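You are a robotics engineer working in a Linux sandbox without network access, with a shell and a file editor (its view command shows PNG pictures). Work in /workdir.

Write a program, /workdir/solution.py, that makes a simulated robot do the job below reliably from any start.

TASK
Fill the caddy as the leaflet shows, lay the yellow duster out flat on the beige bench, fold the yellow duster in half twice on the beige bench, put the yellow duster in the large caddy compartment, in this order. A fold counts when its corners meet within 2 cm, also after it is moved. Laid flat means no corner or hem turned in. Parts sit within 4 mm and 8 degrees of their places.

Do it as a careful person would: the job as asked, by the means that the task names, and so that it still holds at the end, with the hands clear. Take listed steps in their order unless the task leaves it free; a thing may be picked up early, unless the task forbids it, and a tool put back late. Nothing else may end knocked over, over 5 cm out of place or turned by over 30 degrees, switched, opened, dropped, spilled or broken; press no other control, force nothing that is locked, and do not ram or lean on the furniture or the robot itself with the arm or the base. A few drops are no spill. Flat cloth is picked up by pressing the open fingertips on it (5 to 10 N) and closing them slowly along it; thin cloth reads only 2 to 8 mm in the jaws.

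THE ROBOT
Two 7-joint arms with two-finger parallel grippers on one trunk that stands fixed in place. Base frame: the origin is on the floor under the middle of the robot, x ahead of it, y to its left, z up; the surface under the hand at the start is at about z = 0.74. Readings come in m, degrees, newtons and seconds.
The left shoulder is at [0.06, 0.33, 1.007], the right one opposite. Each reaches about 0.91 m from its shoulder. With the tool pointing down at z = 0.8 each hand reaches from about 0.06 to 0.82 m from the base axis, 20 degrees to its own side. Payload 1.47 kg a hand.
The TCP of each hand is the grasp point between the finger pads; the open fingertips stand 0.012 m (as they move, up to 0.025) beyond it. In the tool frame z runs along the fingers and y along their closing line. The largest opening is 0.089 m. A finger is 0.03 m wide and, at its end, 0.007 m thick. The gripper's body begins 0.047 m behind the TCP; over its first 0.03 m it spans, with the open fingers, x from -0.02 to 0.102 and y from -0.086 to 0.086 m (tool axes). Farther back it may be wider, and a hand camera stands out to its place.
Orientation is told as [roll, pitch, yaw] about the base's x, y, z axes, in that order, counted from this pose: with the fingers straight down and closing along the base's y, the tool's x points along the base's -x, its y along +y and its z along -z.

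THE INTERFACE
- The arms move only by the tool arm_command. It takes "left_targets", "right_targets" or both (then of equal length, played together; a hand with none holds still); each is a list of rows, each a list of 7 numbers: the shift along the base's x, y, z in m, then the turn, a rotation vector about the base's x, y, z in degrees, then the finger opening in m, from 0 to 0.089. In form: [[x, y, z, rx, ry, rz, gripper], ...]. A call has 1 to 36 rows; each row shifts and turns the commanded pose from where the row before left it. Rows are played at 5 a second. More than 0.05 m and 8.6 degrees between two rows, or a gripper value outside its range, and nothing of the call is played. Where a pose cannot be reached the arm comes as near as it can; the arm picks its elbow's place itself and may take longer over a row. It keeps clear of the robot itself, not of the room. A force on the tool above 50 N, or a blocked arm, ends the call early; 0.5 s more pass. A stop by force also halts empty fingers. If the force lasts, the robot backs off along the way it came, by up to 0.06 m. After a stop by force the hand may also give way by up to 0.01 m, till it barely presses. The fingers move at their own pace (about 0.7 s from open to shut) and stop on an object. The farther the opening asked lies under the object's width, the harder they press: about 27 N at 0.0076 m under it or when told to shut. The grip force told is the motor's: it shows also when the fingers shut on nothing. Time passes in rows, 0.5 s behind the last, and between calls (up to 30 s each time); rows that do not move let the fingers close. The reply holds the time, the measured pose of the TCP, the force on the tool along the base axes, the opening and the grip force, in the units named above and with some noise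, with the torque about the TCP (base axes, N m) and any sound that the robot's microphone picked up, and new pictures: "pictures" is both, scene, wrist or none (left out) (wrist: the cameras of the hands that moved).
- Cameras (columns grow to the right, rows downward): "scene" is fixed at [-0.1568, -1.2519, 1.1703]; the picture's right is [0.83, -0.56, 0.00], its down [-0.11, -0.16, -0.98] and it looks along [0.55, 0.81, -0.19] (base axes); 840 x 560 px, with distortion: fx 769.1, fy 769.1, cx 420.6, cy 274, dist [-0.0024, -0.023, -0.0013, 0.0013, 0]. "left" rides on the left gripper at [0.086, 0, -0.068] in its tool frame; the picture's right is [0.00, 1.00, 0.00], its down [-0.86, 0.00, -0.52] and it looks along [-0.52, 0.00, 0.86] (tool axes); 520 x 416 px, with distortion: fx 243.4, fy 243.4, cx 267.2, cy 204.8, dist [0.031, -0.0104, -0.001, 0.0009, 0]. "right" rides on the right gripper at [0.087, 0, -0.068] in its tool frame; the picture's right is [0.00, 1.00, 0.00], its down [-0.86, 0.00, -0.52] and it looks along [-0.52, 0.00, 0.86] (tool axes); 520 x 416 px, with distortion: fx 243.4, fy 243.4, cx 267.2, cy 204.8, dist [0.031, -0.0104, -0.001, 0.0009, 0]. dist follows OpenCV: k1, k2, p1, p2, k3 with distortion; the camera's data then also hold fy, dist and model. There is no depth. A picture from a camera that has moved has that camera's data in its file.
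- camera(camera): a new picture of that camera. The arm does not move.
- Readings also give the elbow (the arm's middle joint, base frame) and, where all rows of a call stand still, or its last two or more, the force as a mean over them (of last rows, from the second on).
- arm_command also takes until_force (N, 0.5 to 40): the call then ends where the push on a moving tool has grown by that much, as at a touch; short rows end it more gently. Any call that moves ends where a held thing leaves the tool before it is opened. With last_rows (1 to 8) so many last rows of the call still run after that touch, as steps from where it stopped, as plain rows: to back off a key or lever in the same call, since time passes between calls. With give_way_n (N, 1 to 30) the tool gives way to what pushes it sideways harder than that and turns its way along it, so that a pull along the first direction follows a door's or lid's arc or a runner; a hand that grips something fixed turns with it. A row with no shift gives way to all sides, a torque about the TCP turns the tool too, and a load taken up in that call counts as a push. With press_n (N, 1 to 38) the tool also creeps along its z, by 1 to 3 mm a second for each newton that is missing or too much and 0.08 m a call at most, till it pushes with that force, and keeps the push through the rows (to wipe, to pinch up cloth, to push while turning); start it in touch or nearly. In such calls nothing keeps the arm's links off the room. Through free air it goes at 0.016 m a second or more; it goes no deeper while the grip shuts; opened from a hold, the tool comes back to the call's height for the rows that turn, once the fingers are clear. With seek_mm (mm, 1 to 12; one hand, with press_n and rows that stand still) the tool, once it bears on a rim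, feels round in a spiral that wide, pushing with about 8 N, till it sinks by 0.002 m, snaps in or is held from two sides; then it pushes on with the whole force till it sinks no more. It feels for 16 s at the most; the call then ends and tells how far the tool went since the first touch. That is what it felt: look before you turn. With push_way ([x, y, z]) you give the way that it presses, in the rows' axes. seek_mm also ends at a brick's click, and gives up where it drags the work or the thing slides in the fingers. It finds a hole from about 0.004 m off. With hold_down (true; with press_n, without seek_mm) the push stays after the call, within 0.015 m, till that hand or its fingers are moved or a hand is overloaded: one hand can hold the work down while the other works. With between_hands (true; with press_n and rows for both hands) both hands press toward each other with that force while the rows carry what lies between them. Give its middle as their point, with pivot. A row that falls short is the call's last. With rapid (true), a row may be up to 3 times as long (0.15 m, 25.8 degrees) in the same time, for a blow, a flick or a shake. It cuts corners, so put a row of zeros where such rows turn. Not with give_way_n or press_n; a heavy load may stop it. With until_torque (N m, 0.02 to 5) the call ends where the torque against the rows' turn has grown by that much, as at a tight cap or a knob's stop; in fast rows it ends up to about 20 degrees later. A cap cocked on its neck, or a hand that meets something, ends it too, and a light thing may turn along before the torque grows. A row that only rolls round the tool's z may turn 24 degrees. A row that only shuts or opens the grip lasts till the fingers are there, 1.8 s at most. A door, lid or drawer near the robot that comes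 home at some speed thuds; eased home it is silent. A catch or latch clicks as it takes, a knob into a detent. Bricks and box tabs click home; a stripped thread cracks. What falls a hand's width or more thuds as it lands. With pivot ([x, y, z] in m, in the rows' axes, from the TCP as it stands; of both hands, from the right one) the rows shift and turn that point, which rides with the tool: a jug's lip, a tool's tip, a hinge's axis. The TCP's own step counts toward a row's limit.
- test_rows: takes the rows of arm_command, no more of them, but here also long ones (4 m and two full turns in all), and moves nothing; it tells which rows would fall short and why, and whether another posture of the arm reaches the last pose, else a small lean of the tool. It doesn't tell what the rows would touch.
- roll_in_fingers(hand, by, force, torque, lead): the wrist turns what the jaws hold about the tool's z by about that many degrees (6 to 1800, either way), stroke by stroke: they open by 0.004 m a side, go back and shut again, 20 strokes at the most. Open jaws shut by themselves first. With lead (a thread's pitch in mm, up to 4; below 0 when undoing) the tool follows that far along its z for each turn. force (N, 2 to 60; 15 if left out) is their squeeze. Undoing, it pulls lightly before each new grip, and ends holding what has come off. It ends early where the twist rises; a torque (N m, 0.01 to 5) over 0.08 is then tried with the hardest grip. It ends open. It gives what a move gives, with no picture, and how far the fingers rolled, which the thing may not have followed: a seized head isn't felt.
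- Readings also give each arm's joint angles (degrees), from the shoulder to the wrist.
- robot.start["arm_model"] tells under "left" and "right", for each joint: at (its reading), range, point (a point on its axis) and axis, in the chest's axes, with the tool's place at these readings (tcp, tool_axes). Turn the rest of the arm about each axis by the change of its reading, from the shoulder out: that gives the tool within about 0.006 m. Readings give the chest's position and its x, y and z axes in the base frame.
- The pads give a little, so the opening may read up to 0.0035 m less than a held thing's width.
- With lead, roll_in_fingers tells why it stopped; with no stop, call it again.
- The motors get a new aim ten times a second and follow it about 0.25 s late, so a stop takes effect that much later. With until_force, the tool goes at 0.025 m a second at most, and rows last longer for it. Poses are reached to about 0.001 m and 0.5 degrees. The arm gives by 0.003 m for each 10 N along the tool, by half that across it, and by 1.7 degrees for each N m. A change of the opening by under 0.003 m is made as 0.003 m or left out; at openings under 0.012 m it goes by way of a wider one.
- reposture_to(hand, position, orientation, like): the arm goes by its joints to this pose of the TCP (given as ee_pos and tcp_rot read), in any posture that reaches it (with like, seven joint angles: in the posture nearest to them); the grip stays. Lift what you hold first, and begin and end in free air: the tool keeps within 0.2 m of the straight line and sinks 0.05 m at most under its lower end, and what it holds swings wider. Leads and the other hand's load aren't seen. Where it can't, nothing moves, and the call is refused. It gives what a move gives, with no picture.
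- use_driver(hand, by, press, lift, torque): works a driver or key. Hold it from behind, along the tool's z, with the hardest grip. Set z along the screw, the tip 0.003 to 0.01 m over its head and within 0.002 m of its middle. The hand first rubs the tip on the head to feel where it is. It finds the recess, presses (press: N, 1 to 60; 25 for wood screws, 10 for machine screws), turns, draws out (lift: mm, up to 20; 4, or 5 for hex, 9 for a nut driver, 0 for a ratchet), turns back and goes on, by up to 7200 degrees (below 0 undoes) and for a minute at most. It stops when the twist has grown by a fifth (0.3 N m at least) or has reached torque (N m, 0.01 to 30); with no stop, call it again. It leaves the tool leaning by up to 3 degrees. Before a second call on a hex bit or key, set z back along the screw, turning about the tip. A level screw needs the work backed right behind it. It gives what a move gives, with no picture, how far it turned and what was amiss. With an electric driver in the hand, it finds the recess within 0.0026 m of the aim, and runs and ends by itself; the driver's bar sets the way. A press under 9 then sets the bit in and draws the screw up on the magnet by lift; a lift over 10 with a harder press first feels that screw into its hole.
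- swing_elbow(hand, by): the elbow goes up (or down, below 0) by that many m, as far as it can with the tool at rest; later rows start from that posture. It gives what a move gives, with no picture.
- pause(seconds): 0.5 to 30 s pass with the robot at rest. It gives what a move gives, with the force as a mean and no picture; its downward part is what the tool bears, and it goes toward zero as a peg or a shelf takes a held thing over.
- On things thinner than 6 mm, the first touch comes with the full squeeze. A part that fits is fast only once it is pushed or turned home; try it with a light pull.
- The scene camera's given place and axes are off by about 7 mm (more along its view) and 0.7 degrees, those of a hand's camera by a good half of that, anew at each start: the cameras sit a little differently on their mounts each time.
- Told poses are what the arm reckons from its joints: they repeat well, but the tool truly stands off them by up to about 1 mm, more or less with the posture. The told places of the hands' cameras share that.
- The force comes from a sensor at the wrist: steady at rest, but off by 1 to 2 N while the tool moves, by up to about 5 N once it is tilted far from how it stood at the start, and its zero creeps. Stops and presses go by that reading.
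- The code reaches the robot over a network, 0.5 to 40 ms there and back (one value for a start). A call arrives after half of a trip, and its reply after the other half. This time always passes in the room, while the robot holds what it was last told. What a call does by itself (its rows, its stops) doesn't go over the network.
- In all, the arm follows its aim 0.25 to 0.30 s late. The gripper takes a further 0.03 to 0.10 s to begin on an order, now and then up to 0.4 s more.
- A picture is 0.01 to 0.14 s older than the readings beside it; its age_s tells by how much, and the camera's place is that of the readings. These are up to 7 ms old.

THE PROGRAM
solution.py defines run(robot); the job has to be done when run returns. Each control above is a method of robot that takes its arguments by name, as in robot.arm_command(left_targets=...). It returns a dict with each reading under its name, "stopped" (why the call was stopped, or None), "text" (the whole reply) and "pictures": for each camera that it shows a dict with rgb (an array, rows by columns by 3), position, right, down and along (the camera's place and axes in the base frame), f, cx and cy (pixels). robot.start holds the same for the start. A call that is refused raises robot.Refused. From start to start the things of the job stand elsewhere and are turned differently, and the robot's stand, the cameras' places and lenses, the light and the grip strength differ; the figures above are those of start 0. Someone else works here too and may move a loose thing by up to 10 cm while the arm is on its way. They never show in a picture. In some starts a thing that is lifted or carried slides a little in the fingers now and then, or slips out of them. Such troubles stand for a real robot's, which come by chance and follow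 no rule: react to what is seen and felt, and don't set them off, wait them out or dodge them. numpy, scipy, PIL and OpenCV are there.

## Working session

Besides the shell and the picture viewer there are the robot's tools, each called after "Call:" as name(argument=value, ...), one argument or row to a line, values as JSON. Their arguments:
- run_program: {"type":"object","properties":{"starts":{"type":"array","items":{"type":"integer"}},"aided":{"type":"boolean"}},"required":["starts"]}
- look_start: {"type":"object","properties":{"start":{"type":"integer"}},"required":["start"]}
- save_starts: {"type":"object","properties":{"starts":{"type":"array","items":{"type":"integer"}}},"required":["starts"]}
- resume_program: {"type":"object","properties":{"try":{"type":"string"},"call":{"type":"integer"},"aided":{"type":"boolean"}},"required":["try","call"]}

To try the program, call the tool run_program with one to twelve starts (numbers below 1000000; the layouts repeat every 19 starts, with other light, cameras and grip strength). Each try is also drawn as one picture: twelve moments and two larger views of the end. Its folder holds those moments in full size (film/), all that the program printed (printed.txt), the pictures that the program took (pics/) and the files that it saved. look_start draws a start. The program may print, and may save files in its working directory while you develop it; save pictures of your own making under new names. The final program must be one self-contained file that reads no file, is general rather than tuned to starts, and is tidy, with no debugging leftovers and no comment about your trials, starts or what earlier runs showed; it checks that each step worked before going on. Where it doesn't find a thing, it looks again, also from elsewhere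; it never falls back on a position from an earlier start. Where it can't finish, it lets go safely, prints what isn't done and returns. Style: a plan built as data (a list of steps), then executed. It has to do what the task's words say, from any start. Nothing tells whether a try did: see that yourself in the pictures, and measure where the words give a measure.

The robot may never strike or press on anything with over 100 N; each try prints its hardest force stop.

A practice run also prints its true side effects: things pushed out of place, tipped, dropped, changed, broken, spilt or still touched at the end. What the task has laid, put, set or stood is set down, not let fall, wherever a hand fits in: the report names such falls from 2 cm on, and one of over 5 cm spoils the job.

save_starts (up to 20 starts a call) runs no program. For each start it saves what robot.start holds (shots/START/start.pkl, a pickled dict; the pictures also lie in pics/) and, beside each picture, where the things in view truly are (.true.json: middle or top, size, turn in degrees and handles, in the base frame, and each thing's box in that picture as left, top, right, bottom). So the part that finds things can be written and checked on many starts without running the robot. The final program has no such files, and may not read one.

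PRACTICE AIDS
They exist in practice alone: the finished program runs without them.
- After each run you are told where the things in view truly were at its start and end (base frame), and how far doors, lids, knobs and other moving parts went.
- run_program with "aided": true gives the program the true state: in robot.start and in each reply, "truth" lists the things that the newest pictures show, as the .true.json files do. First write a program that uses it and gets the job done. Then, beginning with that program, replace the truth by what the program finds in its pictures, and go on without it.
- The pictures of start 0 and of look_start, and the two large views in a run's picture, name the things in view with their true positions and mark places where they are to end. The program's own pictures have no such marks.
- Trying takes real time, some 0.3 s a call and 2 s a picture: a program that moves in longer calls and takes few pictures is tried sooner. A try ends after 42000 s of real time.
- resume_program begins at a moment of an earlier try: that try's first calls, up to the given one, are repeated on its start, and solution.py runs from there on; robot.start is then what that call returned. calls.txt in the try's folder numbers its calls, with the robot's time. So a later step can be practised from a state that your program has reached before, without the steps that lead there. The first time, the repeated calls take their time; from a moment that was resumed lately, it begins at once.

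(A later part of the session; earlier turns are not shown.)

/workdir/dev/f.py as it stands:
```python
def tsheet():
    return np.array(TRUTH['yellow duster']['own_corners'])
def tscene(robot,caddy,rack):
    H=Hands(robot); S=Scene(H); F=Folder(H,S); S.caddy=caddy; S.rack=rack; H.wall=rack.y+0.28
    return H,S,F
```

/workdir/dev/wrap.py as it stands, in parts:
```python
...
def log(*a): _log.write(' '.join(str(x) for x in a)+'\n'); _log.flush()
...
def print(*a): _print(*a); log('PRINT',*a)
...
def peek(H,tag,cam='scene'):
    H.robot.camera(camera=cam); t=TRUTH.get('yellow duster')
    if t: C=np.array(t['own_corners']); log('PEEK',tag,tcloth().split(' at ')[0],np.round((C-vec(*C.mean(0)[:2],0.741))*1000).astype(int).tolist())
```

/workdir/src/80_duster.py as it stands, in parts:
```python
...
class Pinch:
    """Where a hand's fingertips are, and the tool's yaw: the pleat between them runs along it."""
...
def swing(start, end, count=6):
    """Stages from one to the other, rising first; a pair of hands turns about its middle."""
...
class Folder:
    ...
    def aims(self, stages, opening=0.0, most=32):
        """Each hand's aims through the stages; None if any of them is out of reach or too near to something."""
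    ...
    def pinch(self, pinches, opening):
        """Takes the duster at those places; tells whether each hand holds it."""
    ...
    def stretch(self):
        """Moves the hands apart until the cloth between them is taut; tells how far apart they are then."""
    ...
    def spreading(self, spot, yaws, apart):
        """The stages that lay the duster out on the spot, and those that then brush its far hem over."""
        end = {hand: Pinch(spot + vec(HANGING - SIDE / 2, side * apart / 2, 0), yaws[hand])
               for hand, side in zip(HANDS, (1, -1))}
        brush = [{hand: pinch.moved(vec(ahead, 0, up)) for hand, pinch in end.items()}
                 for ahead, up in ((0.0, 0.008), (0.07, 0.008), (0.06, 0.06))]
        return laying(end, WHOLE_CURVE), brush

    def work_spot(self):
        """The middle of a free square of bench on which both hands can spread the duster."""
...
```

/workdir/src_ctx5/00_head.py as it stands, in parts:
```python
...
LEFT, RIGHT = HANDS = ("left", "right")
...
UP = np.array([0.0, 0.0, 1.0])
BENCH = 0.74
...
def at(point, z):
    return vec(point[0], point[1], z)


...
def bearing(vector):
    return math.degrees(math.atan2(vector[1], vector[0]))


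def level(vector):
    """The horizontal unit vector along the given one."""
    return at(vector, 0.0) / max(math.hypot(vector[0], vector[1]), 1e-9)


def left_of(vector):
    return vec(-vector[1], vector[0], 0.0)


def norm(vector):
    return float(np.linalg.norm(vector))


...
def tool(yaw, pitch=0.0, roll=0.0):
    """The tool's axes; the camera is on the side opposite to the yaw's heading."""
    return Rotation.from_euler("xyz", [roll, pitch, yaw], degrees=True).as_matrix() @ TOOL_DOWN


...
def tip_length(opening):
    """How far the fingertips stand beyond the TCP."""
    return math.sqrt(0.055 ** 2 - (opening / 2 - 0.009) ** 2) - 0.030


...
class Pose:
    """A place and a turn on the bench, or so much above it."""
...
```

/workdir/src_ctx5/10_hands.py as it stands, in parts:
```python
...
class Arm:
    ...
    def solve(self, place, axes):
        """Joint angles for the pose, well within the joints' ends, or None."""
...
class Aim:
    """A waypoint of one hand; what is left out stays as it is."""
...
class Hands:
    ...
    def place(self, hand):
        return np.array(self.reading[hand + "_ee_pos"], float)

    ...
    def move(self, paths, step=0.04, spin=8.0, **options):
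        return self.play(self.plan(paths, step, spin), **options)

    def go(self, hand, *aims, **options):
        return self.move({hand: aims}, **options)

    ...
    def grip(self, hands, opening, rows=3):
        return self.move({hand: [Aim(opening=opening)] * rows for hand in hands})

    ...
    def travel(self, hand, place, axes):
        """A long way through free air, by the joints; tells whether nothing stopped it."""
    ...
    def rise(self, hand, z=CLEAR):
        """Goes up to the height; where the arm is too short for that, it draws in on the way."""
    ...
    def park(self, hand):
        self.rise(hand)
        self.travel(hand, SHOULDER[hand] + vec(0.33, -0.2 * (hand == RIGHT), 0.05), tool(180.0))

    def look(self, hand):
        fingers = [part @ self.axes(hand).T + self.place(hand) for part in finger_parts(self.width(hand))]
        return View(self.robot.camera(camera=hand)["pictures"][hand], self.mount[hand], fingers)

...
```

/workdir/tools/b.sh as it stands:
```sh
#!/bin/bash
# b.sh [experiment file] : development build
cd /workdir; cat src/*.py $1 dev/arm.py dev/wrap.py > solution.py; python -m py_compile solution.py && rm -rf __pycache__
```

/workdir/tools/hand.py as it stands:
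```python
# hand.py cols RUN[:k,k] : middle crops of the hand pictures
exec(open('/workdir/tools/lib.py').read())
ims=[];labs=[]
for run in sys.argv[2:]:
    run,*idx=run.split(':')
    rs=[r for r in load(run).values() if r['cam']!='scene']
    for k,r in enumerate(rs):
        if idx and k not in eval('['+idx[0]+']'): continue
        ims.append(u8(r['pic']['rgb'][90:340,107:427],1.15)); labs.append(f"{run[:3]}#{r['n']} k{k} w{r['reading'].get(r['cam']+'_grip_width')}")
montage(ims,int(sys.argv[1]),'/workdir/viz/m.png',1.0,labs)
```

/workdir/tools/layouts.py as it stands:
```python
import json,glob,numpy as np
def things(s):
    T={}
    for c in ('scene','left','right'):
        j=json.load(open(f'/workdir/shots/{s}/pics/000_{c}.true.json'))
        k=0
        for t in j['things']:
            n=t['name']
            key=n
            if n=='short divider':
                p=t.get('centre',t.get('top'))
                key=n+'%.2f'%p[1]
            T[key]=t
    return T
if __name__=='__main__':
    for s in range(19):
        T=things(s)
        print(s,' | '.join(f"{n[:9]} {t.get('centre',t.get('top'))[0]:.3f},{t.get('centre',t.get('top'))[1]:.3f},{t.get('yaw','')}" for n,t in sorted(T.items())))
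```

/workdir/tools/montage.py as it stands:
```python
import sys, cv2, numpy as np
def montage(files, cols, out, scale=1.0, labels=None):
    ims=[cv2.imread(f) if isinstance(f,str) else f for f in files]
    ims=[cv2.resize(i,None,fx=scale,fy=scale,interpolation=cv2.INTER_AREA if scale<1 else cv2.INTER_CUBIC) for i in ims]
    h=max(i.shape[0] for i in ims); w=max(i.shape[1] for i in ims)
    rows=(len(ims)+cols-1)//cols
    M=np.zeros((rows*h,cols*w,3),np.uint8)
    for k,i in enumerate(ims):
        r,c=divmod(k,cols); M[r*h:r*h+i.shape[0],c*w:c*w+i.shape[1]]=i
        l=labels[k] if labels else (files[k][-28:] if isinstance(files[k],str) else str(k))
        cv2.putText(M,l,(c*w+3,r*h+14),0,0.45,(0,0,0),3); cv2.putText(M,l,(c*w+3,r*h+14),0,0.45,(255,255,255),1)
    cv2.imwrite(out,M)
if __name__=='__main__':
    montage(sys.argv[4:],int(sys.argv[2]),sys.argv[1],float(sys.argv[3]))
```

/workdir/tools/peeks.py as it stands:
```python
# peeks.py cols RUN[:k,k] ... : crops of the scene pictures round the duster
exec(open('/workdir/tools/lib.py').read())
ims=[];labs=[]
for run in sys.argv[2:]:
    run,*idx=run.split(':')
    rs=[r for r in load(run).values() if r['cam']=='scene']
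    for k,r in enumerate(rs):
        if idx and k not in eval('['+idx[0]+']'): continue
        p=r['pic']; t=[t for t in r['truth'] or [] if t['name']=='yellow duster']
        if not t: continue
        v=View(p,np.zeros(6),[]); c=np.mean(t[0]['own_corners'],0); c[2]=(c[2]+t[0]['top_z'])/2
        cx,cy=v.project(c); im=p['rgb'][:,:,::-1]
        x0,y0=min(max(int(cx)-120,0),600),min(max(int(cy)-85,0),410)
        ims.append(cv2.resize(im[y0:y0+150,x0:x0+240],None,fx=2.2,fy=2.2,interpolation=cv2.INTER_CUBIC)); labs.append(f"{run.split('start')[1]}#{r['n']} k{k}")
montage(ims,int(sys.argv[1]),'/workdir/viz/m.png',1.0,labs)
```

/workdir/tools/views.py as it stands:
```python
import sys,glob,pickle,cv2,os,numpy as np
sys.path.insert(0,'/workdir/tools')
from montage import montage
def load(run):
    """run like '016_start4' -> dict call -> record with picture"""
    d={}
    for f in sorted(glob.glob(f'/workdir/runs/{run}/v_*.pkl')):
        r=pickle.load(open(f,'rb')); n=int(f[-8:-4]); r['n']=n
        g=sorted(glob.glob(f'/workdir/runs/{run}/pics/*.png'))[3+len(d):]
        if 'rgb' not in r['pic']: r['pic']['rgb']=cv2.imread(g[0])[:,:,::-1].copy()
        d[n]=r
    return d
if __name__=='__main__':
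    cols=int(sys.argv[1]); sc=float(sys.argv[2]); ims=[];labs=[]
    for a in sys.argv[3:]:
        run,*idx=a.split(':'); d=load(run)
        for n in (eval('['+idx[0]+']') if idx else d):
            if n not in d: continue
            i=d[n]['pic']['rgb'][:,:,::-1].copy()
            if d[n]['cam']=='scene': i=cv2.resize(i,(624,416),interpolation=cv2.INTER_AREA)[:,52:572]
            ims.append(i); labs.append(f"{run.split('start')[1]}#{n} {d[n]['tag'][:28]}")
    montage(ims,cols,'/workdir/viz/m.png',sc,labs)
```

View /workdir/viz/m.png

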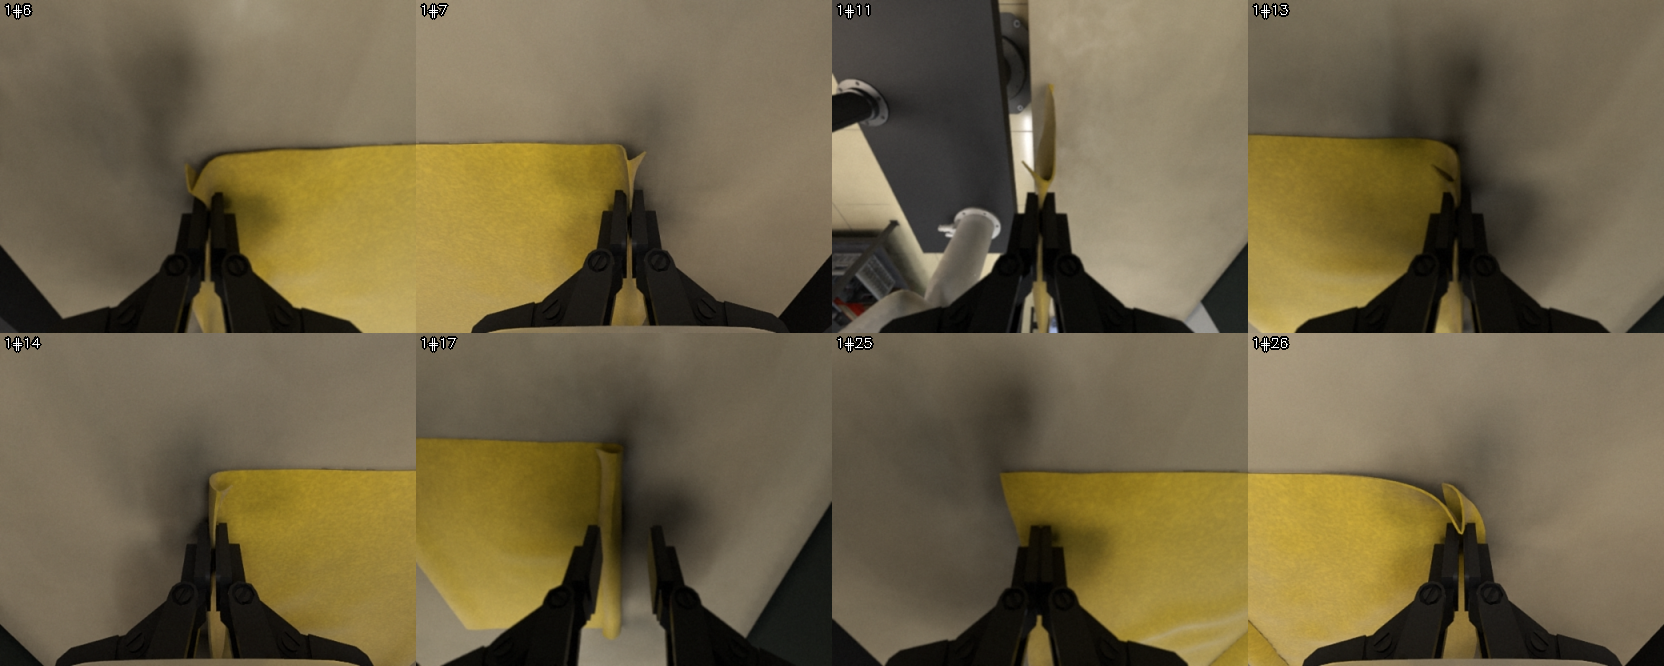

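```bash
cd /workdir && grep -nE '^(SEE|PAIR|HALVE)' runs/046_start5/log.txt | cut -c1-200; grep -E -B1 '^SEE' runs/046_start5/log.txt | grep '#' | cut -c1-40; echo; grep -E -B1 '^(SEE|PAIR)' runs/046_start0/log.txt | grep -vE '^--' | cut -c1-190 | grep -vE 'travel|rise' | head -60; head -5 runs/046_start5/calls.txt
```

```text
40:SEE 0.384 True 0.0265 [129. 240. 189. 218.] [5. 5. 2. 7.] open 0.4 top 0.792 gaps [105, 248, 190, 113, 235, 203] at [0.668 0.01 ] z [0, 0, 0, 0]
41:PAIR 0.61 0.26 0.16 52 (0, 0) c3:2 c2:13
71:SEE 0.892 True 0.0099 [262. 302. 268. 302.] [1. 6. 1. 1.] open 0.88 top 0.771 gaps [302, 223, 253, 230, 347, 367] at [ 0.64  -0.029] z [0, 2, 12, 6]
72:PAIR 0.82 0.79 0.266 90 (0, 0) c0:1 c1:2
102:SEE 1.024 True 0.0056 [302. 302. 304. 303.] [1. 4. 1. 1.] open 1.0 top 0.752 gaps [298, 296, 298, 302, 424, 420] at [ 0.632 -0.021] z [0, 11, 0, 0]
105:HALVE 0 0 (0, 0) {'left': (0.629,0.110,-89), 'right': (0.633,-0.155,91)} {'left': (0.675,0.112,-90), 'right': (0.675,-0.152,90)}
131:SEE 0.516 True 0.0047 [150. 309. 153. 299.] [2. 7. 3. 1.] open 0.5 top 0.755 gaps [296, 2, 295, 2, 296, 295] at [ 0.538 -0.018] z [0, 2, 3, 2]
158:SEE 0.515 True 0.0044 [308. 153. 303. 148.] [7. 2. 2. 5.] open 0.51 top 0.755 gaps [298, 2, 297, 2, 298, 297] at [0.558 0.052] z [0, 1, 3, 2]
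189:SEE 0.262 True 0.004 [151. 152. 154. 155.] [3. 2. 3. 3.] open 0.26 top 0.761 gaps [21, 15, 10, 3, 12, 19] at [0.704 0.052] z [0, 20, 11, 3]
218:SEE 0.264 True 0.0056 [156. 152. 153. 152.] [5. 5. 2. 3.] open 0.27 top 0.762 gaps [23, 15, 10, 3, 12, 20] at [ 0.415 -0.094] z [0, 21, 11, 3]
  #37 camera left look_from<see<spread
  #64 camera left look_from<see<spread
  #91 camera left look_from<see<spread
  #116 camera left look_from<see<halve
  #139 camera left look_from<see<bring_t
  #165 camera left look_from<see<quarter
  #189 camera left look_from<see<bring_t

  #37 camera left look_from<see<spread
SEE 0.318 True 0.0342 [266. 227. 149. 124.] [17.  9.  7.  3.] open 0.33 top 0.788 gaps [97, 228, 173, 57, 198, 150] at [ 0.618 -0.132] z [1, 0, 0, 4]
PAIR 0.07 0.15 0.141 52 (0, 0) c3:3 c2:26
  #64 camera left look_from<see<spread
SEE 0.564 True 0.0524 [434. 214. 352. 116.] [5. 9. 8. 2.] open 0.57 top 0.774 gaps [180, 299, 262, 185, 419, 190] at [ 0.53  -0.255] z [4, 1, 9, 0]
PAIR 0.0 0.58 0.185 -171 (180, 0) c3:31 c0:3
  #87 camera left look_from<see<spread
SEE 0.545 True 0.0434 [238. 149. 410. 302.] [1. 3. 8. 2.] open 0.54 top 0.764 gaps [176, 298, 264, 176, 416, 180] at [ 0.526 -0.255] z [-6, 1, 2, 0]
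PAIR 0.0 0.73 0.15 135 (0, 0) c0:12 c1:2
  #114 camera left look_from<see<spread
SEE 0.476 True 0.0549 [361. 155. 249. 199.] [2. 4. 5. 2.] open 0.5 top 0.772 gaps [278, 293, 104, 129, 47, 389] at [ 0.491 -0.29 ] z [1, 7, 16, -24]
PAIR 0.25 0.17 0.186 80 (0, 0) c0:89 c2:91
  #141 camera left look_from<see<spread
SEE 0.523 True 0.0273 [137. 240. 291. 225.] [ 1. 12.  9.  1.] open 0.52 top 0.774 gaps [241, 146, 54, 127, 172, 182] at [ 0.658 -0.181] z [8, 0, 0, 1]
PAIR 0.17 0.31 0.19 119 (0, 0) c1:19 c2:76
  #168 camera left look_from<see<spread
SEE 0.914 True 0.0167 [302. 232. 304. 317.] [1. 6. 4. 1.] open 0.88 top 0.765 gaps [276, 149, 286, 303, 329, 373] at [ 0.595 -0.163] z [0, 19, 4, 0]
PAIR 0.69 0.63 0.266 87 (0, 0) c0:2 c3:1
  #195 camera left look_from<see<spread
SEE 1.021 True 0.0164 [305. 303. 300. 302.] [2. 3. 5. 3.] open 1.0 top 0.755 gaps [282, 277, 304, 299, 431, 388] at [ 0.596 -0.169] z [11, 0, 0, 6]
PAIR 0.12 0.72 0.267 86 (0, 0) c1:29 c2:1
  #222 camera left look_from<see<spread
SEE 1.02 True 0.0122 [304. 301. 299. 306.] [2. 5. 9. 2.] open 0.99 top 0.765 gaps [290, 282, 302, 304, 435, 397] at [ 0.586 -0.146] z [0, 24, 11, 0]
PAIR 0.8 0.7 0.268 87 (0, 0) c0:2 c3:1
  #249 camera left look_from<see<spread
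SEE 1.026 True 0.0129 [307. 304. 298. 303.] [2. 4. 2. 2.] open 1.0 top 0.754 gaps [284, 283, 303, 303, 435, 393] at [ 0.584 -0.168] z [0, 0, 0, 8]
PAIR 0.19 0.64 0.268 87 (0, 0) c1:21 c2:0
  #276 camera left look_from<see<spread
SEE 0.901 True 0.0071 [266. 308. 261. 305.] [2. 6. 6. 2.] open 0.89 top 0.768 gaps [242, 278, 252, 304, 402, 359] at [ 0.596 -0.127] z [0, 3, 7, 0]
PAIR 0.72 0.77 0.267 73 (0, 0) c0:4 c3:1
1 3.1 s reposture_to
2 3.9 s reposture_to
3 7.6 s reposture_to
4 8.5 s reposture_to
5 9.2 s arm_command
```

```bash
cd /workdir && cat > dev/r.py <<'E'
def run(robot):
    H,S,F=tscene(robot,Pose(0.52,0.41,0),Pose(0.3615,0.41,0)); F.unmoved=lambda h:True
    spot=F.work_spot(); peek(H,'start')
    for d,inw,op in ((0.05,0.016,0.04),)*4:
        C=tsheet(); near=C[np.argsort(C[:,0])[:2]]; l,r=near[np.argsort(-near[:,1])]; u=level(l-r); n=-left_of(u)
        P={LEFT:Pinch(at(l-u*d+n*inw,BENCH),bearing(-u)),RIGHT:Pinch(at(r+u*d+n*inw,BENCH),bearing(u))}
        yaws={LEFT:-90,RIGHT:90}; apart=norm(P[LEFT].point-P[RIGHT].point)
        F.pinch(P,op)
        H.move(F.aims(swing(P,F.spreading(spot,yaws,apart)[0][0]))); apart=F.stretch()
        lay,brush=F.spreading(spot,yaws,apart)
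        H.move(F.aims(lay),step=0.02)
        H.grip(HANDS,0.06); H.look(LEFT); H.move(F.aims(brush,0.06),step=0.012); H.look(LEFT); H.look(RIGHT); peek(H,'free')
E
tools/b.sh "dev/f.py dev/r.py"
```

```text
(no output)
```

Call:
resume_program(
  try="026_start1",
  call=63,
  aided=true,
)

```text
start 1: the program ran to its end; ended at 176 s after 28 calls; force stops 0; side effects: duster is still touched; picture: runs/049_start1/film.png
truly, at the start (base frame, m): caddy middle [0.52, 0.41, 0.765], turned -90.0 degrees; long divider middle [0.344, 0.41, 0.765], turned -90.0 degrees; short divider middle [0.379, 0.476, 0.765], turned -90.0 degrees; short divider middle [0.379, 0.344, 0.765], turned -90.0 degrees; glass spray bottle middle [0.267, 0.348, 0.816], turned -33.0 degrees; cream cleaner bottle middle [0.355, 0.6, 0.811], turned -24.0 degrees; pink sponge middle [0.293, 0.475, 0.77], turned -78.0 degrees; yellow duster middle [0.482, -0.068, 0.754], its own corners [[0.515, 0.018, 0.741], [0.594, -0.031, 0.745], [0.425, -0.22, 0.741], [0.361, 0.004, 0.741]], 40% lying open; beige bench top [0.53, -0.28, 0.74], turned -90.0 degrees; large caddy compartment top [0.52, 0.464, 0.743], turned -90.0 degrees; leaflet middle [0.734, 0.41, 0.873], turned -90.0 degrees
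truly, at the end (base frame, m): caddy middle [0.52, 0.41, 0.765], turned -90.0 degrees; long divider middle [0.344, 0.41, 0.765], turned -90.0 degrees; glass spray bottle middle [0.267, 0.348, 0.816], turned -33.0 degrees; cream cleaner bottle middle [0.355, 0.6, 0.811], turned -24.0 degrees; pink sponge middle [0.293, 0.475, 0.77], turned -78.0 degrees; yellow duster middle [0.457, -0.289, 0.75], its own corners [[0.453, -0.159, 0.741], [0.463, -0.335, 0.741], [0.635, -0.325, 0.761], [0.367, -0.353, 0.741]], 44% lying open; beige bench top [0.53, -0.28, 0.74], turned -90.0 degrees; leaflet middle [0.734, 0.41, 0.873], turned -90.0 degrees
CRASH TypeError("'NoneType' object is not iterable")
```

```bash
cd /workdir && grep -E '^(PEEK|PINCH|STRETCH|PRINT)' runs/049_start1/log.txt | cut -c1-200; python tools/hand.py 6 049_start1
```

```text
PEEK start open 1.0 top 0.748 gaps [303, 303, 301, 304, 436, 421] [[-153, 156, 0], [-150, -148, 4], [153, -154, 0], [151, 147, 7]]
PINCH [0.0024, 0.0024] [array([ 1.7, -1.5, -2.8]), array([ 1.9,  0.3, -2.5])]
STRETCH 0.2053
PEEK free open 0.93 top 0.747 gaps [302, 267, 303, 269, 408, 401] [[134, 154, 0], [134, -148, 0], [-133, -154, 0], [-135, 149, 0]]
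PINCH [0.0, 0.0097] [array([ 0.8, -1.3, -2.2]), array([ 1. ,  0.9, -0.7])]
STRETCH 0.3561
PRINT CRASH TypeError("'NoneType' object is not iterable")
```

View /workdir/viz/m.png

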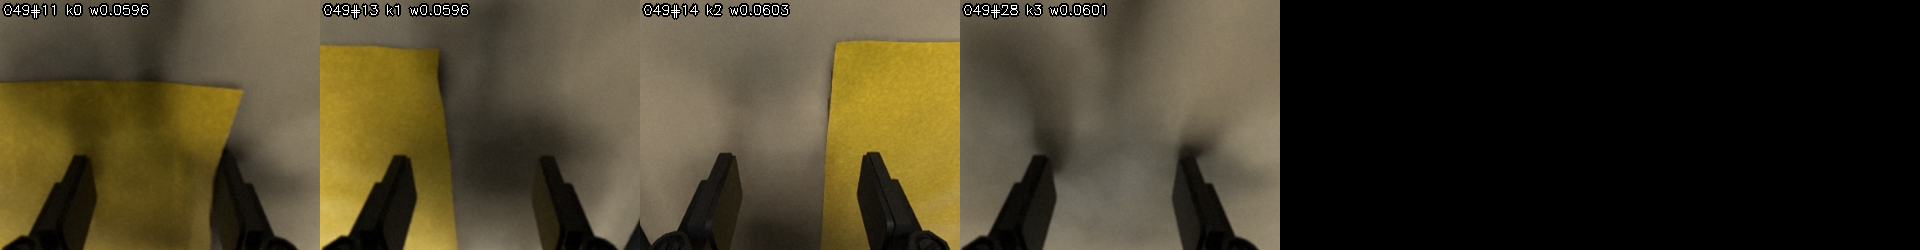

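```bash
cd /workdir && python tools/peeks.py 3 049_start1 048_start1; grep -vE '^(PEEK|PINCH|STRETCH|PRINT)' runs/049_start1/log.txt | sed -n 6,22p | cut -c1-260
```

```text
  #6 129s/26  l:[0.248 0.003 1.0582] [ -0.2  0.7 -89.7] F[ 0.2 0.1 -0.2] T[-0.03 0.01 -0.01] w0.0024 j[47, -20, 11, 121, 4, 79, 147] r:[ 0.2467 -0.2019 1.0598] [ 0.6 0.1 89.8] F[ 0.3 0.3 -0.2] T[-0.03 0.02 0. ] w0.0024 j[22, -51, 7, 141, 6, 90, 117]
  #7 130s/30 stretch l:[0.2476 0.0049 1.059 ] [ -0.1  0.6 -89.6] F[-0.2 -1.9 -0.4] T[-0.02 -0.06 -0.02] w0.0024 j[47, -20, 11, 122, 4, 79, 147] r:[ 0.248 -0.2032 1.0601] [ 0.6 0. 89.9] F[0. 1.8 0. ] T[ 0.03 -0.03 0. ] w0.0024 j[22, -51, 7, 141, 6, 90, 116] sto
  #8 131s/33 stretch l:[0.2483 0.0033 1.0577] [ -0.2  0.7 -89.6] F[ 0.1 -0.3 -0.2] T[ 0.04 -0.02 -0.02] w0.0024 j[47, -20, 11, 121, 4, 79, 147] r:[ 0.2475 -0.202  1.0599] [ 0.6 0.1 89.8] F[ 0.  0.1 -0.1] T[-0.01 -0.02 0. ] w0.0024 j[22, -50, 7, 141, 6, 90, 117
  #9 138s/54  l:[0.623 0.0018 0.7688] [ 0.1 -0.2 -90.1] F[-0.1 0. -0.4] T[ 0.  -0.03 -0.02] w0.0024 j[30, 49, 0, 78, 0, 53, 120] r:[ 0.6244 -0.2027 0.7694] [-0.1 -0.1 90.1] F[ 0.  0.2 -0.1] T[-0.03 -0.01 0. ] w0.0024 j[12, 35, 1, 102, 0, 42, 103]
  #10 139s/59 grip l:[0.6232 0.0022 0.769 ] [ 0.2 -0.2 -90.1] F[ 0. -0.2 -0.1] T[ 0.02 -0.01 -0.02] w0.0596 j[30, 49, 0, 78, 0, 53, 120] r:[ 0.6244 -0.2026 0.7694] [-0.2 -0.1 90.1] F[-0.1 -0.2 0.1] T[ 0.03 -0.01 0. ] w0.0603 j[12, 35, 1, 102, 0, 42, 103]
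  #11 camera left 
  #12 142s/64  l:[0.6833 0.0024 0.8214] [ -0.1 -0.1 -90.1] F[ 0. -0.1 -0.1] T[ 0.  -0.01 -0.02] w0.0596 j[28, 60, -1, 50, 1, 71, 117] r:[ 0.6836 -0.2024 0.8207] [ 0. -0.1 90.1] F[-0.1 0.3 0.1] T[-0.05 0.  0. ] w0.0603 j[12, 41, 0, 82, 0, 56, 101]
  #13 camera left 
  #14 camera right 
  #15 camera scene peek
  #16 144s/66 rise<pinch l:[0.6659 0.0117 0.9506] [ 0.  -0.2 -90.1] F[-0.3 -0.3 0.2] T[ 0.05 -0.05 -0.02] w0.0596 j[28, 51, -1, 45, 1, 85, 117]
  #17 146s/68 travel<pinch l:[0.4081 0.0127 0.954 ] [ 0.  -0.2 -89.6] F[ 0.1 -0.2 0.1] T[0.02 0.  0. ] w0.0596 j[40, 1, 2, 118, 0, 61, 133]
  #18 148s/69 rise<pinch r:[ 0.6836 -0.2023 0.9492] [ 0.1 -0.1 90.1] F[ 0.  0.2 -0.2] T[-0.03 0.  0. ] w0.0603 j[12, 35, 0, 72, 0, 74, 101]
  #19 150s/70 travel<pinch r:[ 0.4098 -0.2273 0.9541] [ 0. -0.1 90.1] F[0.2 0.2 0. ] T[-0.03 0.04 0. ] w0.0603 j[15, -20, 1, 139, 1, 61, 106]
  #20 152s/71 pinch l:[ 0.408 -0.0062 0.7684] [ -0.1 -0.1 -89.5] F[ 0. -0.4 -0.1] T[ 0.04 0.01 -0.01] w0.0396 j[41, 22, 3, 126, -2, 33, 136] r:[ 0.4098 -0.2086 0.7684] [ 0. -0.1 90.6] F[0.1 0. 0.3] T[-0.01 0.03 0. ] w0.0405 j[15, 6, 4, 150, -1, 25, 109]
  #21 156s/82 pinch l:[ 0.4091 -0.0072 0.7662] [ 0.1 -0.1 -89.6] F[-0.4 0.1 6.6] T[-0.01 -0.03 0. ] w0.0 j[41, 22, 3, 125, -2, 33, 136] r:[ 0.4107 -0.208  0.7677] [-0.2 0.1 90.5] F[-0.1 0.4 6.1] T[-0.04 0.04 0. ] w0.0097 j[15, 6, 4, 150, -1, 24, 110]
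  #22 159s/90  l:[0.2496 0.0034 1.058 ] [ 0.1  0. -90. ] F[-0.1 0.2 -0.4] T[-0.03 -0.04 0. ] w0.0 j[46, -20, 11, 122, 4, 78, 146] r:[ 0.2495 -0.2017 1.0589] [-0.1 0.1 90.1] F[ 0.  0. -0.2] T[0.  0.02 0. ] w0.002 j[20, -51, 8, 141, 6, 89, 116]
```

View /workdir/viz/m.png

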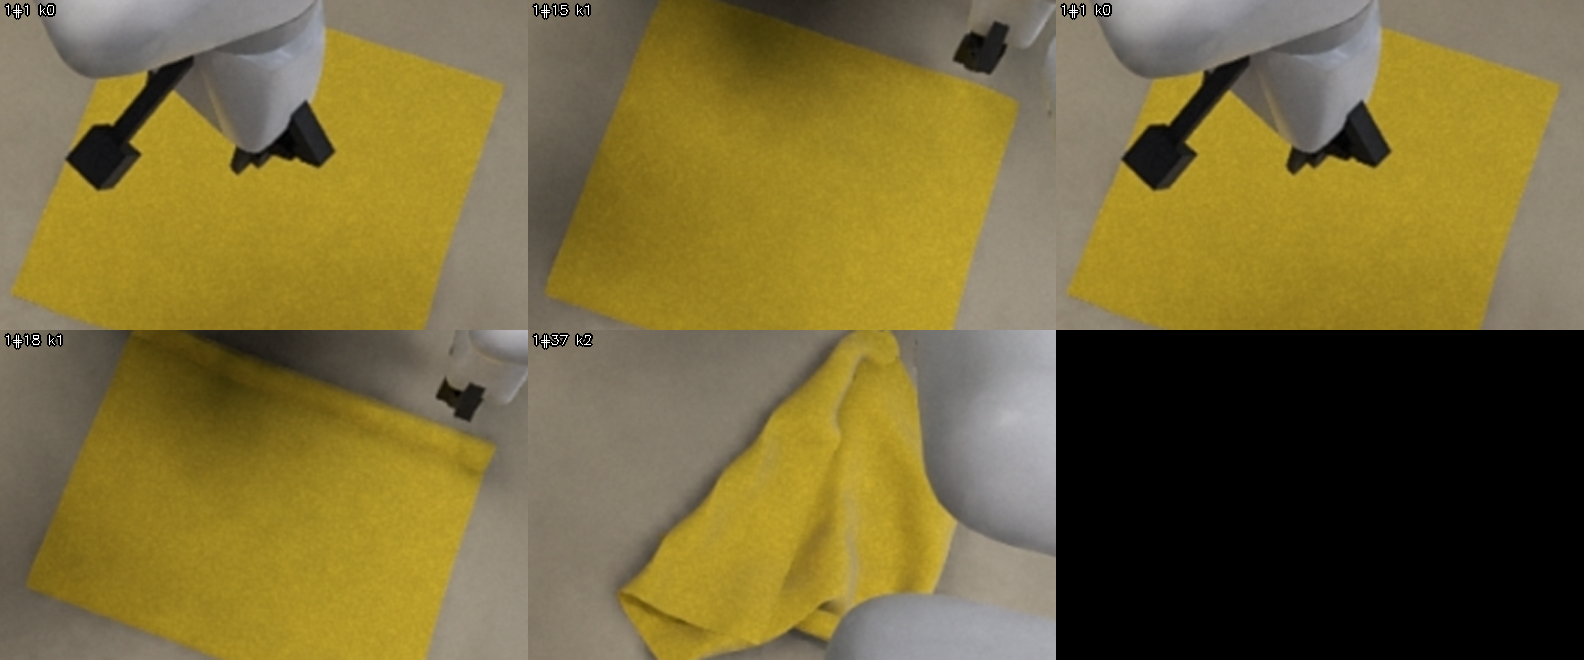

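```bash
cd /workdir && cat tools/lib.py; cat dev/e.py; cat src/50_scene.py
```

```text
import glob,sys,pickle,json
for _f in sorted(glob.glob('/workdir/src/*.py')): exec(compile(open(_f).read(),_f,'exec'))
sys.path.insert(0,'/workdir/tools')
from montage import montage
from views import load
from layouts import things as layout
np.set_printoptions(precision=4,suppress=True,linewidth=180)
def u8(rgb,gain=1.0): return np.clip(np.asarray(rgb)[...,::-1]*gain,0,255).astype(np.uint8).copy()
def show(ims,cols=3,scale=1.0,labs=None): montage(ims,cols,'/workdir/viz/m.png',scale,labs or [str(i) for i in range(len(ims))])
def mk(r,m):
    h=r['cam']; rd=r['reading']; ro,pi,ya=rd[h+'_tcp_rot']
    return View(r['pic'],m,[f@tool(ya,pi,ro).T+np.array(rd[h+'_ee_pos']) for f in finger_parts(rd[h+'_grip_width'])])
def err(p,t): return f"({(p.x-t['centre'][0])*1000:.1f},{(p.y-t['centre'][1])*1000:.1f},{wrap(p.yaw-t['yaw']-90):.1f})" if p else None
def tp(t): return Pose(*t['centre'][:2],t['yaw']+90)
def history(run,names=None):
    """prints the changes of the true poses over a run"""
    last={}
    for n,r in load(run).items():
        k=0
        for t in r['truth'] or []:
            nm=t['name']
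            if nm=='short divider': nm+=str(k); k+=1
            if 'centre' not in t or nm in('yellow duster',) or (names and nm not in names): continue
            v=(t['centre'],t.get('yaw'),t.get('tilt'))
            if last.get(nm)!=v: print(n,r['tag'][:24],nm,*v)
            last[nm]=v
def run(robot):
    H=Hands(robot); S=Scene(H); F=Folder(H,S)
    H.park(RIGHT)
    S.survey(); log('MOUNT',H.mount[LEFT].tolist())
    S.where={p:q for p,q in S.where.items() if q.y>S.caddy.y-0.2}
    log('SPOT',F.work_spot())
    try:
        F.spread(); peek(H,'flat'); F.halve(); F.quarter(); F.stow()
    except Trouble as e: print('TROUBLE',e); return


# ---------------------------------------------------------------- keeping track of the kit

class Scene:
    """Where the caddy, the rack and the parts stand, as last seen by the left hand's camera."""

    def __init__(self, hands):
        self.hands = hands
        self.caddy = self.rack = None
        self.where = {}

    @property
    def edge(self):
        """The x of the bench's near edge."""
        return self.rack.x - RACK_FROM_EDGE

    def home(self, part):
        return self.caddy.then(part.home)

    def obstacles(self, skip=None):
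        heights = np.arange(0, 0.27, 0.015)
        leaflet = self.rack.world([(0.27 + 0.7 * height, y, BENCH + height)
                                   for height in heights for y in np.arange(-0.24, 0.241, 0.015)])
        return np.concatenate([leaflet, self.rack.world(RACK_BODY), self.caddy.world(CADDY.body)]
                              + [pose.world(part.shape.body) for part, pose in self.where.items() if part is not skip])

    def uncovered(self, views, spot=None, skip=None):
        """The views without the loose parts that stand nearer to the camera than the spot."""
        return [view.without([pose.world(part.shape.body) for part, pose in self.where.items()
                              if part in LOOSE and part is not skip and
                              (spot is None or norm((pose.centre - view.eye)[:2]) < norm((spot - view.eye)[:2]))])
                for view in views]

    def find_caddy(self, views, slack=None):
        views = self.uncovered(views)
        pose, support = fit_outline(CADDY, views, self.caddy, 14 if slack else 5, slack) if self.caddy else (None, 0)
        if support < 0.6:
            pose = search(CADDY, views, (0.6, 0.35), (0.3, 0.45))
            pose, support = fit_outline(CADDY, views, pose, 14, slack) if pose else (None, 0)
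        if support < (0.6 if self.caddy else 0.2):
            return False
        before, self.caddy = self.caddy, pose
        for part, its_pose in self.where.items():
            if np.all(abs(before.local(its_pose.centre)[:2]) < CADDY_HALF):
                self.where[part] = pose.then(before.sees(its_pose))
        return True

    def find_rack(self, views):
        self.rack = search_rack(views, (self.caddy.x - 0.16, self.caddy.y), (0.2, 0.3))
        if self.rack:
            self.hands.wall = self.rack.y + 0.28
            self.where.update((part, self.rack.then(place)) for part, place in zip(DIVIDERS, RACK_PLACES))
        return self.rack is not None

    def follow(self, part, views, reach=5):
        """Refines the part's pose if it is seen at about its last known place."""
        if part not in self.where:
            return False
        pose = self.where[part]
        pose, support = fit_outline(part.shape, self.uncovered(views, pose.centre, part), pose, reach)
        if support > 0.4:
            self.where[part] = pose
        return support > 0.4

    def find(self, part, views):
        """Searches the bench for a loose part."""
        if part is not PAD and PAD in self.where:
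            views = [view.without([self.where[PAD].world(SPONGE.body)]) for view in views]
        pose = search(part.shape, views, (self.rack.x + 0.03, self.rack.y - 0.12), (0.2, 0.42))
        if pose is None:
            return False
        pose.lift = part.home.lift * np.all(abs(self.caddy.local(pose.centre)[:2]) < CADDY_HALF)
        pose, support = fit_outline(part.shape, views, pose, 5)
        if support > 0.4:
            self.where[part] = white_side_back(views, pose) if part is PAD else pose
        return support > 0.4

    def look_around(self):
        """Yields pictures of the caddy and the rack from all sides that the arm can get to."""
        for x, y, z, wrist, pitch in ((-0.05, -0.22, 1.1, 80, 10), (-0.22, -0.15, 1.15, 60, 10), (0.03, 0, 1.05, 170, 10),
                                      (-0.18, 0, 1.2, 170, 31), (-0.05, 0.12, 1.08, 250, 10), (-0.22, 0.15, 1.15, 300, 10)):
            eye = at(self.caddy.centre + vec(x, y, 0), z)
            eye[1] = min(eye[1], self.hands.wall - 0.05)
            axes = tool(self.hands.arm[LEFT].outward(eye) + wrist, pitch)
            if self.hands.posture(LEFT, eye - axes @ CAMERA_IN_TOOL, axes) is not None:
                yield self.hands.look_from(LEFT, eye - axes @ CAMERA_IN_TOOL, axes)

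    def survey(self):
        """Finds the caddy, the rack and the parts, and learns from the caddy how the camera sits on the hand."""
        views = []
        for x, y in ((0.46, 0.33), (0.5, 0.1), (0.56, 0.3)):
            views.append(self.hands.look_from(LEFT, vec(x, y, 1.15), tool(180, CAMERA_TILT)))
            if self.find_caddy(views):
                break
        else:
            raise Trouble("the caddy was not found")
        for view in self.look_around():
            views.append(view)
            if len(views) >= 3 and not self.rack:
                self.find_caddy(views, slack=(0.004, 0.4))
                self.find_rack(views)
        self.find_caddy(views, slack=(0.003, 0.3))
        views = [view.blank([]) for view in views]
        if not self.find_rack(views):
            raise Trouble("the rack with the dividers was not found")
        for part in LOOSE:
            if not self.find(part, views):
                self.hunt(part)

    def hunt(self, part):
        """Looks for a part from all sides; the other loose ones are followed on the way."""
        self.hands.rise(LEFT)
        self.hands.grip([LEFT], OPEN)
        views = list(self.look_around())
        self.find_caddy(views)
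        seen = {one: self.follow(one, views) or one in LOOSE and self.find(one, views) for one in (*LOOSE, part)}
        if not seen[part]:
            raise Trouble(f"the {part.name} was not found")

    def read_label(self, part):
        """Walks round a bottle until an edge of its label shows well."""
        views, out = [], self.hands.arm[LEFT].outward(self.where[part].centre)
        for wrist in (180, 90, 270, 30, 330, 135, 225):
            view = self.hands.look_at(LEFT, at(self.where[part].centre, BENCH + 0.07), out + wrist, 40, 0.3)
            views += [view] if view else []
            if view and not self.follow(part, [view], 8):
                if self.find(part, [view]):
                    views = [view]
                else:
                    self.hunt(part)
                    views = []
            pose = self.where[part]
            pose.yaw, strength = label_yaw(part.shape, self.uncovered(views, pose.centre, part), pose)
            if strength > 0.5:
                return
```

```bash
cd /workdir && cat tools/layouts.py | head -20; python - <<'E'
exec(open('/workdir/tools/lib.py').read())
for n in range(19):
    T=layout(n); 
    d={t['name']:t for t in T} if isinstance(T,list) else T
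    print(n,d['caddy']['centre'][:2],d['long divider']['centre'][:2],d['yellow duster']['centre'][:2],d['yellow duster'].get('lies_open'))
E
```

```text
import json,glob,numpy as np
def things(s):
    T={}
    for c in ('scene','left','right'):
        j=json.load(open(f'/workdir/shots/{s}/pics/000_{c}.true.json'))
        k=0
        for t in j['things']:
            n=t['name']
            key=n
            if n=='short divider':
                p=t.get('centre',t.get('top'))
                key=n+'%.2f'%p[1]
            T[key]=t
    return T
if __name__=='__main__':
    for s in range(19):
        T=things(s)
        print(s,' | '.join(f"{n[:9]} {t.get('centre',t.get('top'))[0]:.3f},{t.get('centre',t.get('top'))[1]:.3f},{t.get('yaw','')}" for n,t in sorted(T.items())))
0 [0.663, 0.255] [0.494, 0.26] [0.604, -0.171] 0.33
1 [0.52, 0.41] [0.344, 0.41] [0.482, -0.068] 0.4
2 [0.67, 0.46] [0.494, 0.46] [0.633, 0.038] 0.39
3 [0.561, 0.49] [0.394, 0.46] [0.487, 0.067] 0.37
4 [0.615, 0.353] [0.444, 0.36] [0.549, -0.035] 0.34
5 [0.708, 0.44] [0.544, 0.41] [0.657, -0.018] 0.4
6 [0.516, 0.277] [0.344, 0.31] [0.484, -0.109] 0.41
7 [0.65, 0.412] [0.494, 0.36] [0.572, -0.124] 0.42
8 [0.72, 0.41] [0.544, 0.41] [0.698, 0.001] 0.32
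9 [0.562, 0.346] [0.394, 0.36] [0.504, -0.068] 0.36
10 [0.712, 0.426] [0.544, 0.41] [0.682, -0.03] 0.4
11 [0.62, 0.41] [0.444, 0.41] [0.525, -0.057] 0.37
12 [0.67, 0.36] [0.494, 0.36] [0.63, -0.079] 0.39
13 [0.57, 0.46] [0.394, 0.46] [0.463, 0.045] 0.39
14 [0.52, 0.46] [0.344, 0.46] [0.482, 0.011] 0.44
15 [0.62, 0.41] [0.444, 0.41] [0.498, -0.036] 0.38
16 [0.52, 0.51] [0.344, 0.51] [0.469, 0.072] 0.38
17 [0.513, 0.381] [0.344, 0.36] [0.421, -0.046] 0.41
18 [0.66, 0.4] [0.494, 0.36] [0.647, -0.094] 0.37
```

```bash
cd /workdir && cat > dev/r.py <<'E'
def run(robot):
    H,S,F=tscene(robot,Pose(0.663,0.255,0),Pose(0.5115,0.26,0)); F.unmoved=lambda h:True
    peek(H,'start')
    for k in (1,2):
        C=tsheet(); mid=C.mean(0); out=level(C[k]-mid); tipc=at(C[(k+2)%4]+level(C[k]-C[(k+2)%4])*0.424,BENCH)
        hand=LEFT if C[k][1]>mid[1] else RIGHT
        H.park(RIGHT if hand==LEFT else LEFT)
        ax=min((tool(bearing(out)+s) for s in (90,-90)),key=lambda a:abs((H.arm[hand].solve(tipc+UP*0.03,a) if H.arm[hand].solve(tipc+UP*0.03,a) is not None else np.full(7,999))[6]))
        P=lambda d,h:Aim(tipc+out*d+UP*(h+tip_length(0)),ax,0.0)
        H.rise(hand); H.travel(hand,P(-0.07,0.15).place,ax); H.go(hand,P(-0.07,0.15),P(-0.07,0.1)); H.look(hand)
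        H.go(hand,P(-0.07,0.02)); H.go(hand,P(-0.07,0.004),P(0.015,0.004),P(0.015,0.03),P(-0.07,0.1),step=0.01); H.look(hand); peek(H,'stroked')
        H.go(hand,P(-0.012,0.04),P(-0.012,0.006),step=0.02); H.move({hand:[Aim()]*10},press_n=8); log('Z',H.place(hand)[2]-tip_length(0)-BENCH)
        H.go(hand,P(-0.012,0.04),P(-0.07,0.1)); H.look(hand); peek(H,'pressed')
    H.robot.pause(seconds=10); peek(H,'later')
E
tools/b.sh "dev/f.py dev/r.py"
```

```text
(no output)
```

Call:
resume_program(
  try="046_start0",
  call=222,
  aided=true,
)

```text
start 0: the program ran to its end; ended at 481 s after 16 calls; force stops 1, the hardest at 50 N; side effects: none; picture: runs/050_start0/film.png
truly, at the start (base frame, m): caddy middle [0.663, 0.255, 0.765], turned -90.0 degrees; long divider middle [0.494, 0.26, 0.765], turned -90.0 degrees; short divider middle [0.529, 0.326, 0.765], turned -90.0 degrees; short divider middle [0.529, 0.194, 0.765], turned -90.0 degrees; glass spray bottle middle [0.418, 0.305, 0.816], turned 104.0 degrees; cream cleaner bottle middle [0.545, 0.462, 0.811], turned -123.0 degrees; pink sponge middle [0.414, 0.114, 0.77], turned 27.0 degrees; yellow duster middle [0.604, -0.171, 0.756], its own corners [[0.657, -0.091, 0.742], [0.719, -0.166, 0.741], [0.494, -0.203, 0.741], [0.604, -0.07, 0.745]], 33% lying open; beige bench top [0.68, -0.43, 0.74], turned -90.0 degrees; large caddy compartment top [0.663, 0.309, 0.743], turned -90.0 degrees
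truly, at the end (base frame, m): caddy middle [0.663, 0.255, 0.765], turned -90.0 degrees; long divider middle [0.494, 0.26, 0.765], turned -90.0 degrees; short divider middle [0.529, 0.326, 0.765], turned -90.0 degrees; short divider middle [0.529, 0.194, 0.765], turned -90.0 degrees; glass spray bottle middle [0.418, 0.305, 0.816], turned 104.0 degrees; cream cleaner bottle middle [0.545, 0.462, 0.811], turned -123.0 degrees; pink sponge middle [0.414, 0.114, 0.77], turned 27.0 degrees; yellow duster middle [0.381, -0.537, 0.737], its own corners [[0.461, -0.444, 0.748], [0.425, -0.539, 0.742], [0.39, -0.517, 0.741], [0.387, -0.641, 0.741]], 24% lying open; beige bench top [0.68, -0.43, 0.74], turned -90.0 degrees; large caddy compartment top [0.663, 0.309, 0.743], turned -90.0 degrees
CRASH Trouble('the left hand cannot reach [ 0.22 -0.79  0.91]')
```

```bash
cd /workdir && cut -c1-330 runs/050_start0/log.txt | head -24; python tools/views.py 4 0.7 050_start0
```

```text
  #1 camera scene peek
PEEK start open 0.24 top 0.783 gaps [102, 41, 124, 211, 102, 109] [[45, 91, 7], [9, -4, 1], [-26, 18, 0], [-29, -106, 0]]
  #2 461s/3 travel<park l:[0.3899 0.3297 1.0566] [ 0.  0.2 180. ] F[ 0.6 -0.7 -0.3] T[0.1 0.09 0.02] w0.0598 j[0, -29, 0, 130, 0, 80, 0] stops so far: 1, the hardest at 50 N
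  #3 463s/5 travel r:[ 0.4698 -0.2167 0.9145] [  0.  -0.1 -112. ] F[-0.6 -0.4 -0.2] T[ 0.06 -0.1  0. ] w0.0595 j[13, -5, 2, 131, 0, 53, -53] stops so far: 1, the hardest at 50 N
  #4 464s/6  r:[ 0.4706 -0.2175 0.8645] [  0.  -0.1 -112. ] F[-0.3 -0.3 -0.1] T[ 0.05 -0.06 0. ] w0.0 j[13, 0, 2, 135, 0, 45, -53] stops so far: 1, the hardest at 50 N
  #5 camera right 
  #6 466s/7  r:[ 0.4693 -0.2179 0.7833] [ -0.1  -0.2 -112. ] F[-0.4 -0.2 -0.5] T[ 0.04 -0.06 0.01] w0.0 j[13, 11, 2, 138, -1, 31, -52] stops so far: 1, the hardest at 50 N
  #7 471s/11  r:[ 0.4705 -0.2161 0.8637] [  0.  0. -112.] F[-0.4 0. -0.2] T[ 0.01 -0.07 0.01] w0.0 j[14, 0, 2, 135, 0, 45, -52] stops so far: 1, the hardest at 50 N
  #8 camera right 
  #9 camera scene peek
PEEK stroked open 0.24 top 0.783 gaps [102, 41, 124, 211, 102, 109] [[45, 91, 7], [9, -4, 1], [-26, 18, 0], [-29, -106, 0]]
  #10 473s/14  r:[ 0.524 -0.2386 0.7699] [  0.  -0.1 -112. ] F[-0.4 -0.2 0.1] T[ 0.04 -0.07 0.01] w0.0 j[11, 20, 0, 128, 0, 32, -57] stops so far: 1, the hardest at 50 N
  #11 476s/16  r:[ 0.5239 -0.2382 0.7636] [  0.  0. -112.] F[-4.4 -1.2 8.5] T[0.04 0.05 0.02] w0.0 j[11, 21, 0, 128, 0, 31, -57] stops so far: 1, the hardest at 50 N
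Z -0.0006586398650021419
  #12 478s/17  r:[ 0.4694 -0.2175 0.8601] [  0.1  0. -112. ] F[-0.6 -0.4 -0.1] T[ 0.08 -0.11 0.01] w0.0 j[13, 0, 2, 136, 0, 44, -52] stops so far: 1, the hardest at 50 N
  #13 camera right 
  #14 camera scene peek
PEEK pressed open 0.24 top 0.783 gaps [102, 41, 124, 211, 102, 109] [[45, 91, 7], [9, -4, 1], [-26, 18, 0], [-29, -106, 0]]
  #15 479s/19 rise<park r:[ 0.47  -0.2177 0.9497] [  0.  0. -112.] F[-0.7 -0.8 -0.5] T[ 0.13 -0.11 0. ] w0.0 j[13, -7, 2, 128, 0, 59, -53] stops so far: 1, the hardest at 50 N
  #16 481s/20 travel<park r:[ 0.3909 -0.5294 1.0566] [ 0.  0. 179.9] F[-0.4 -0.6 -0.4] T[ 0.1 -0.06 0.01] w0.0 j[-30, -18, -1, 120, 0, 77, -31] stops so far: 1, the hardest at 50 N
Traceback (most recent call last):
  File "solution.py", line 1679, in run
    try: _run(_Rec(robot))
         ~~~~^^^^^^^^^^^^^
```

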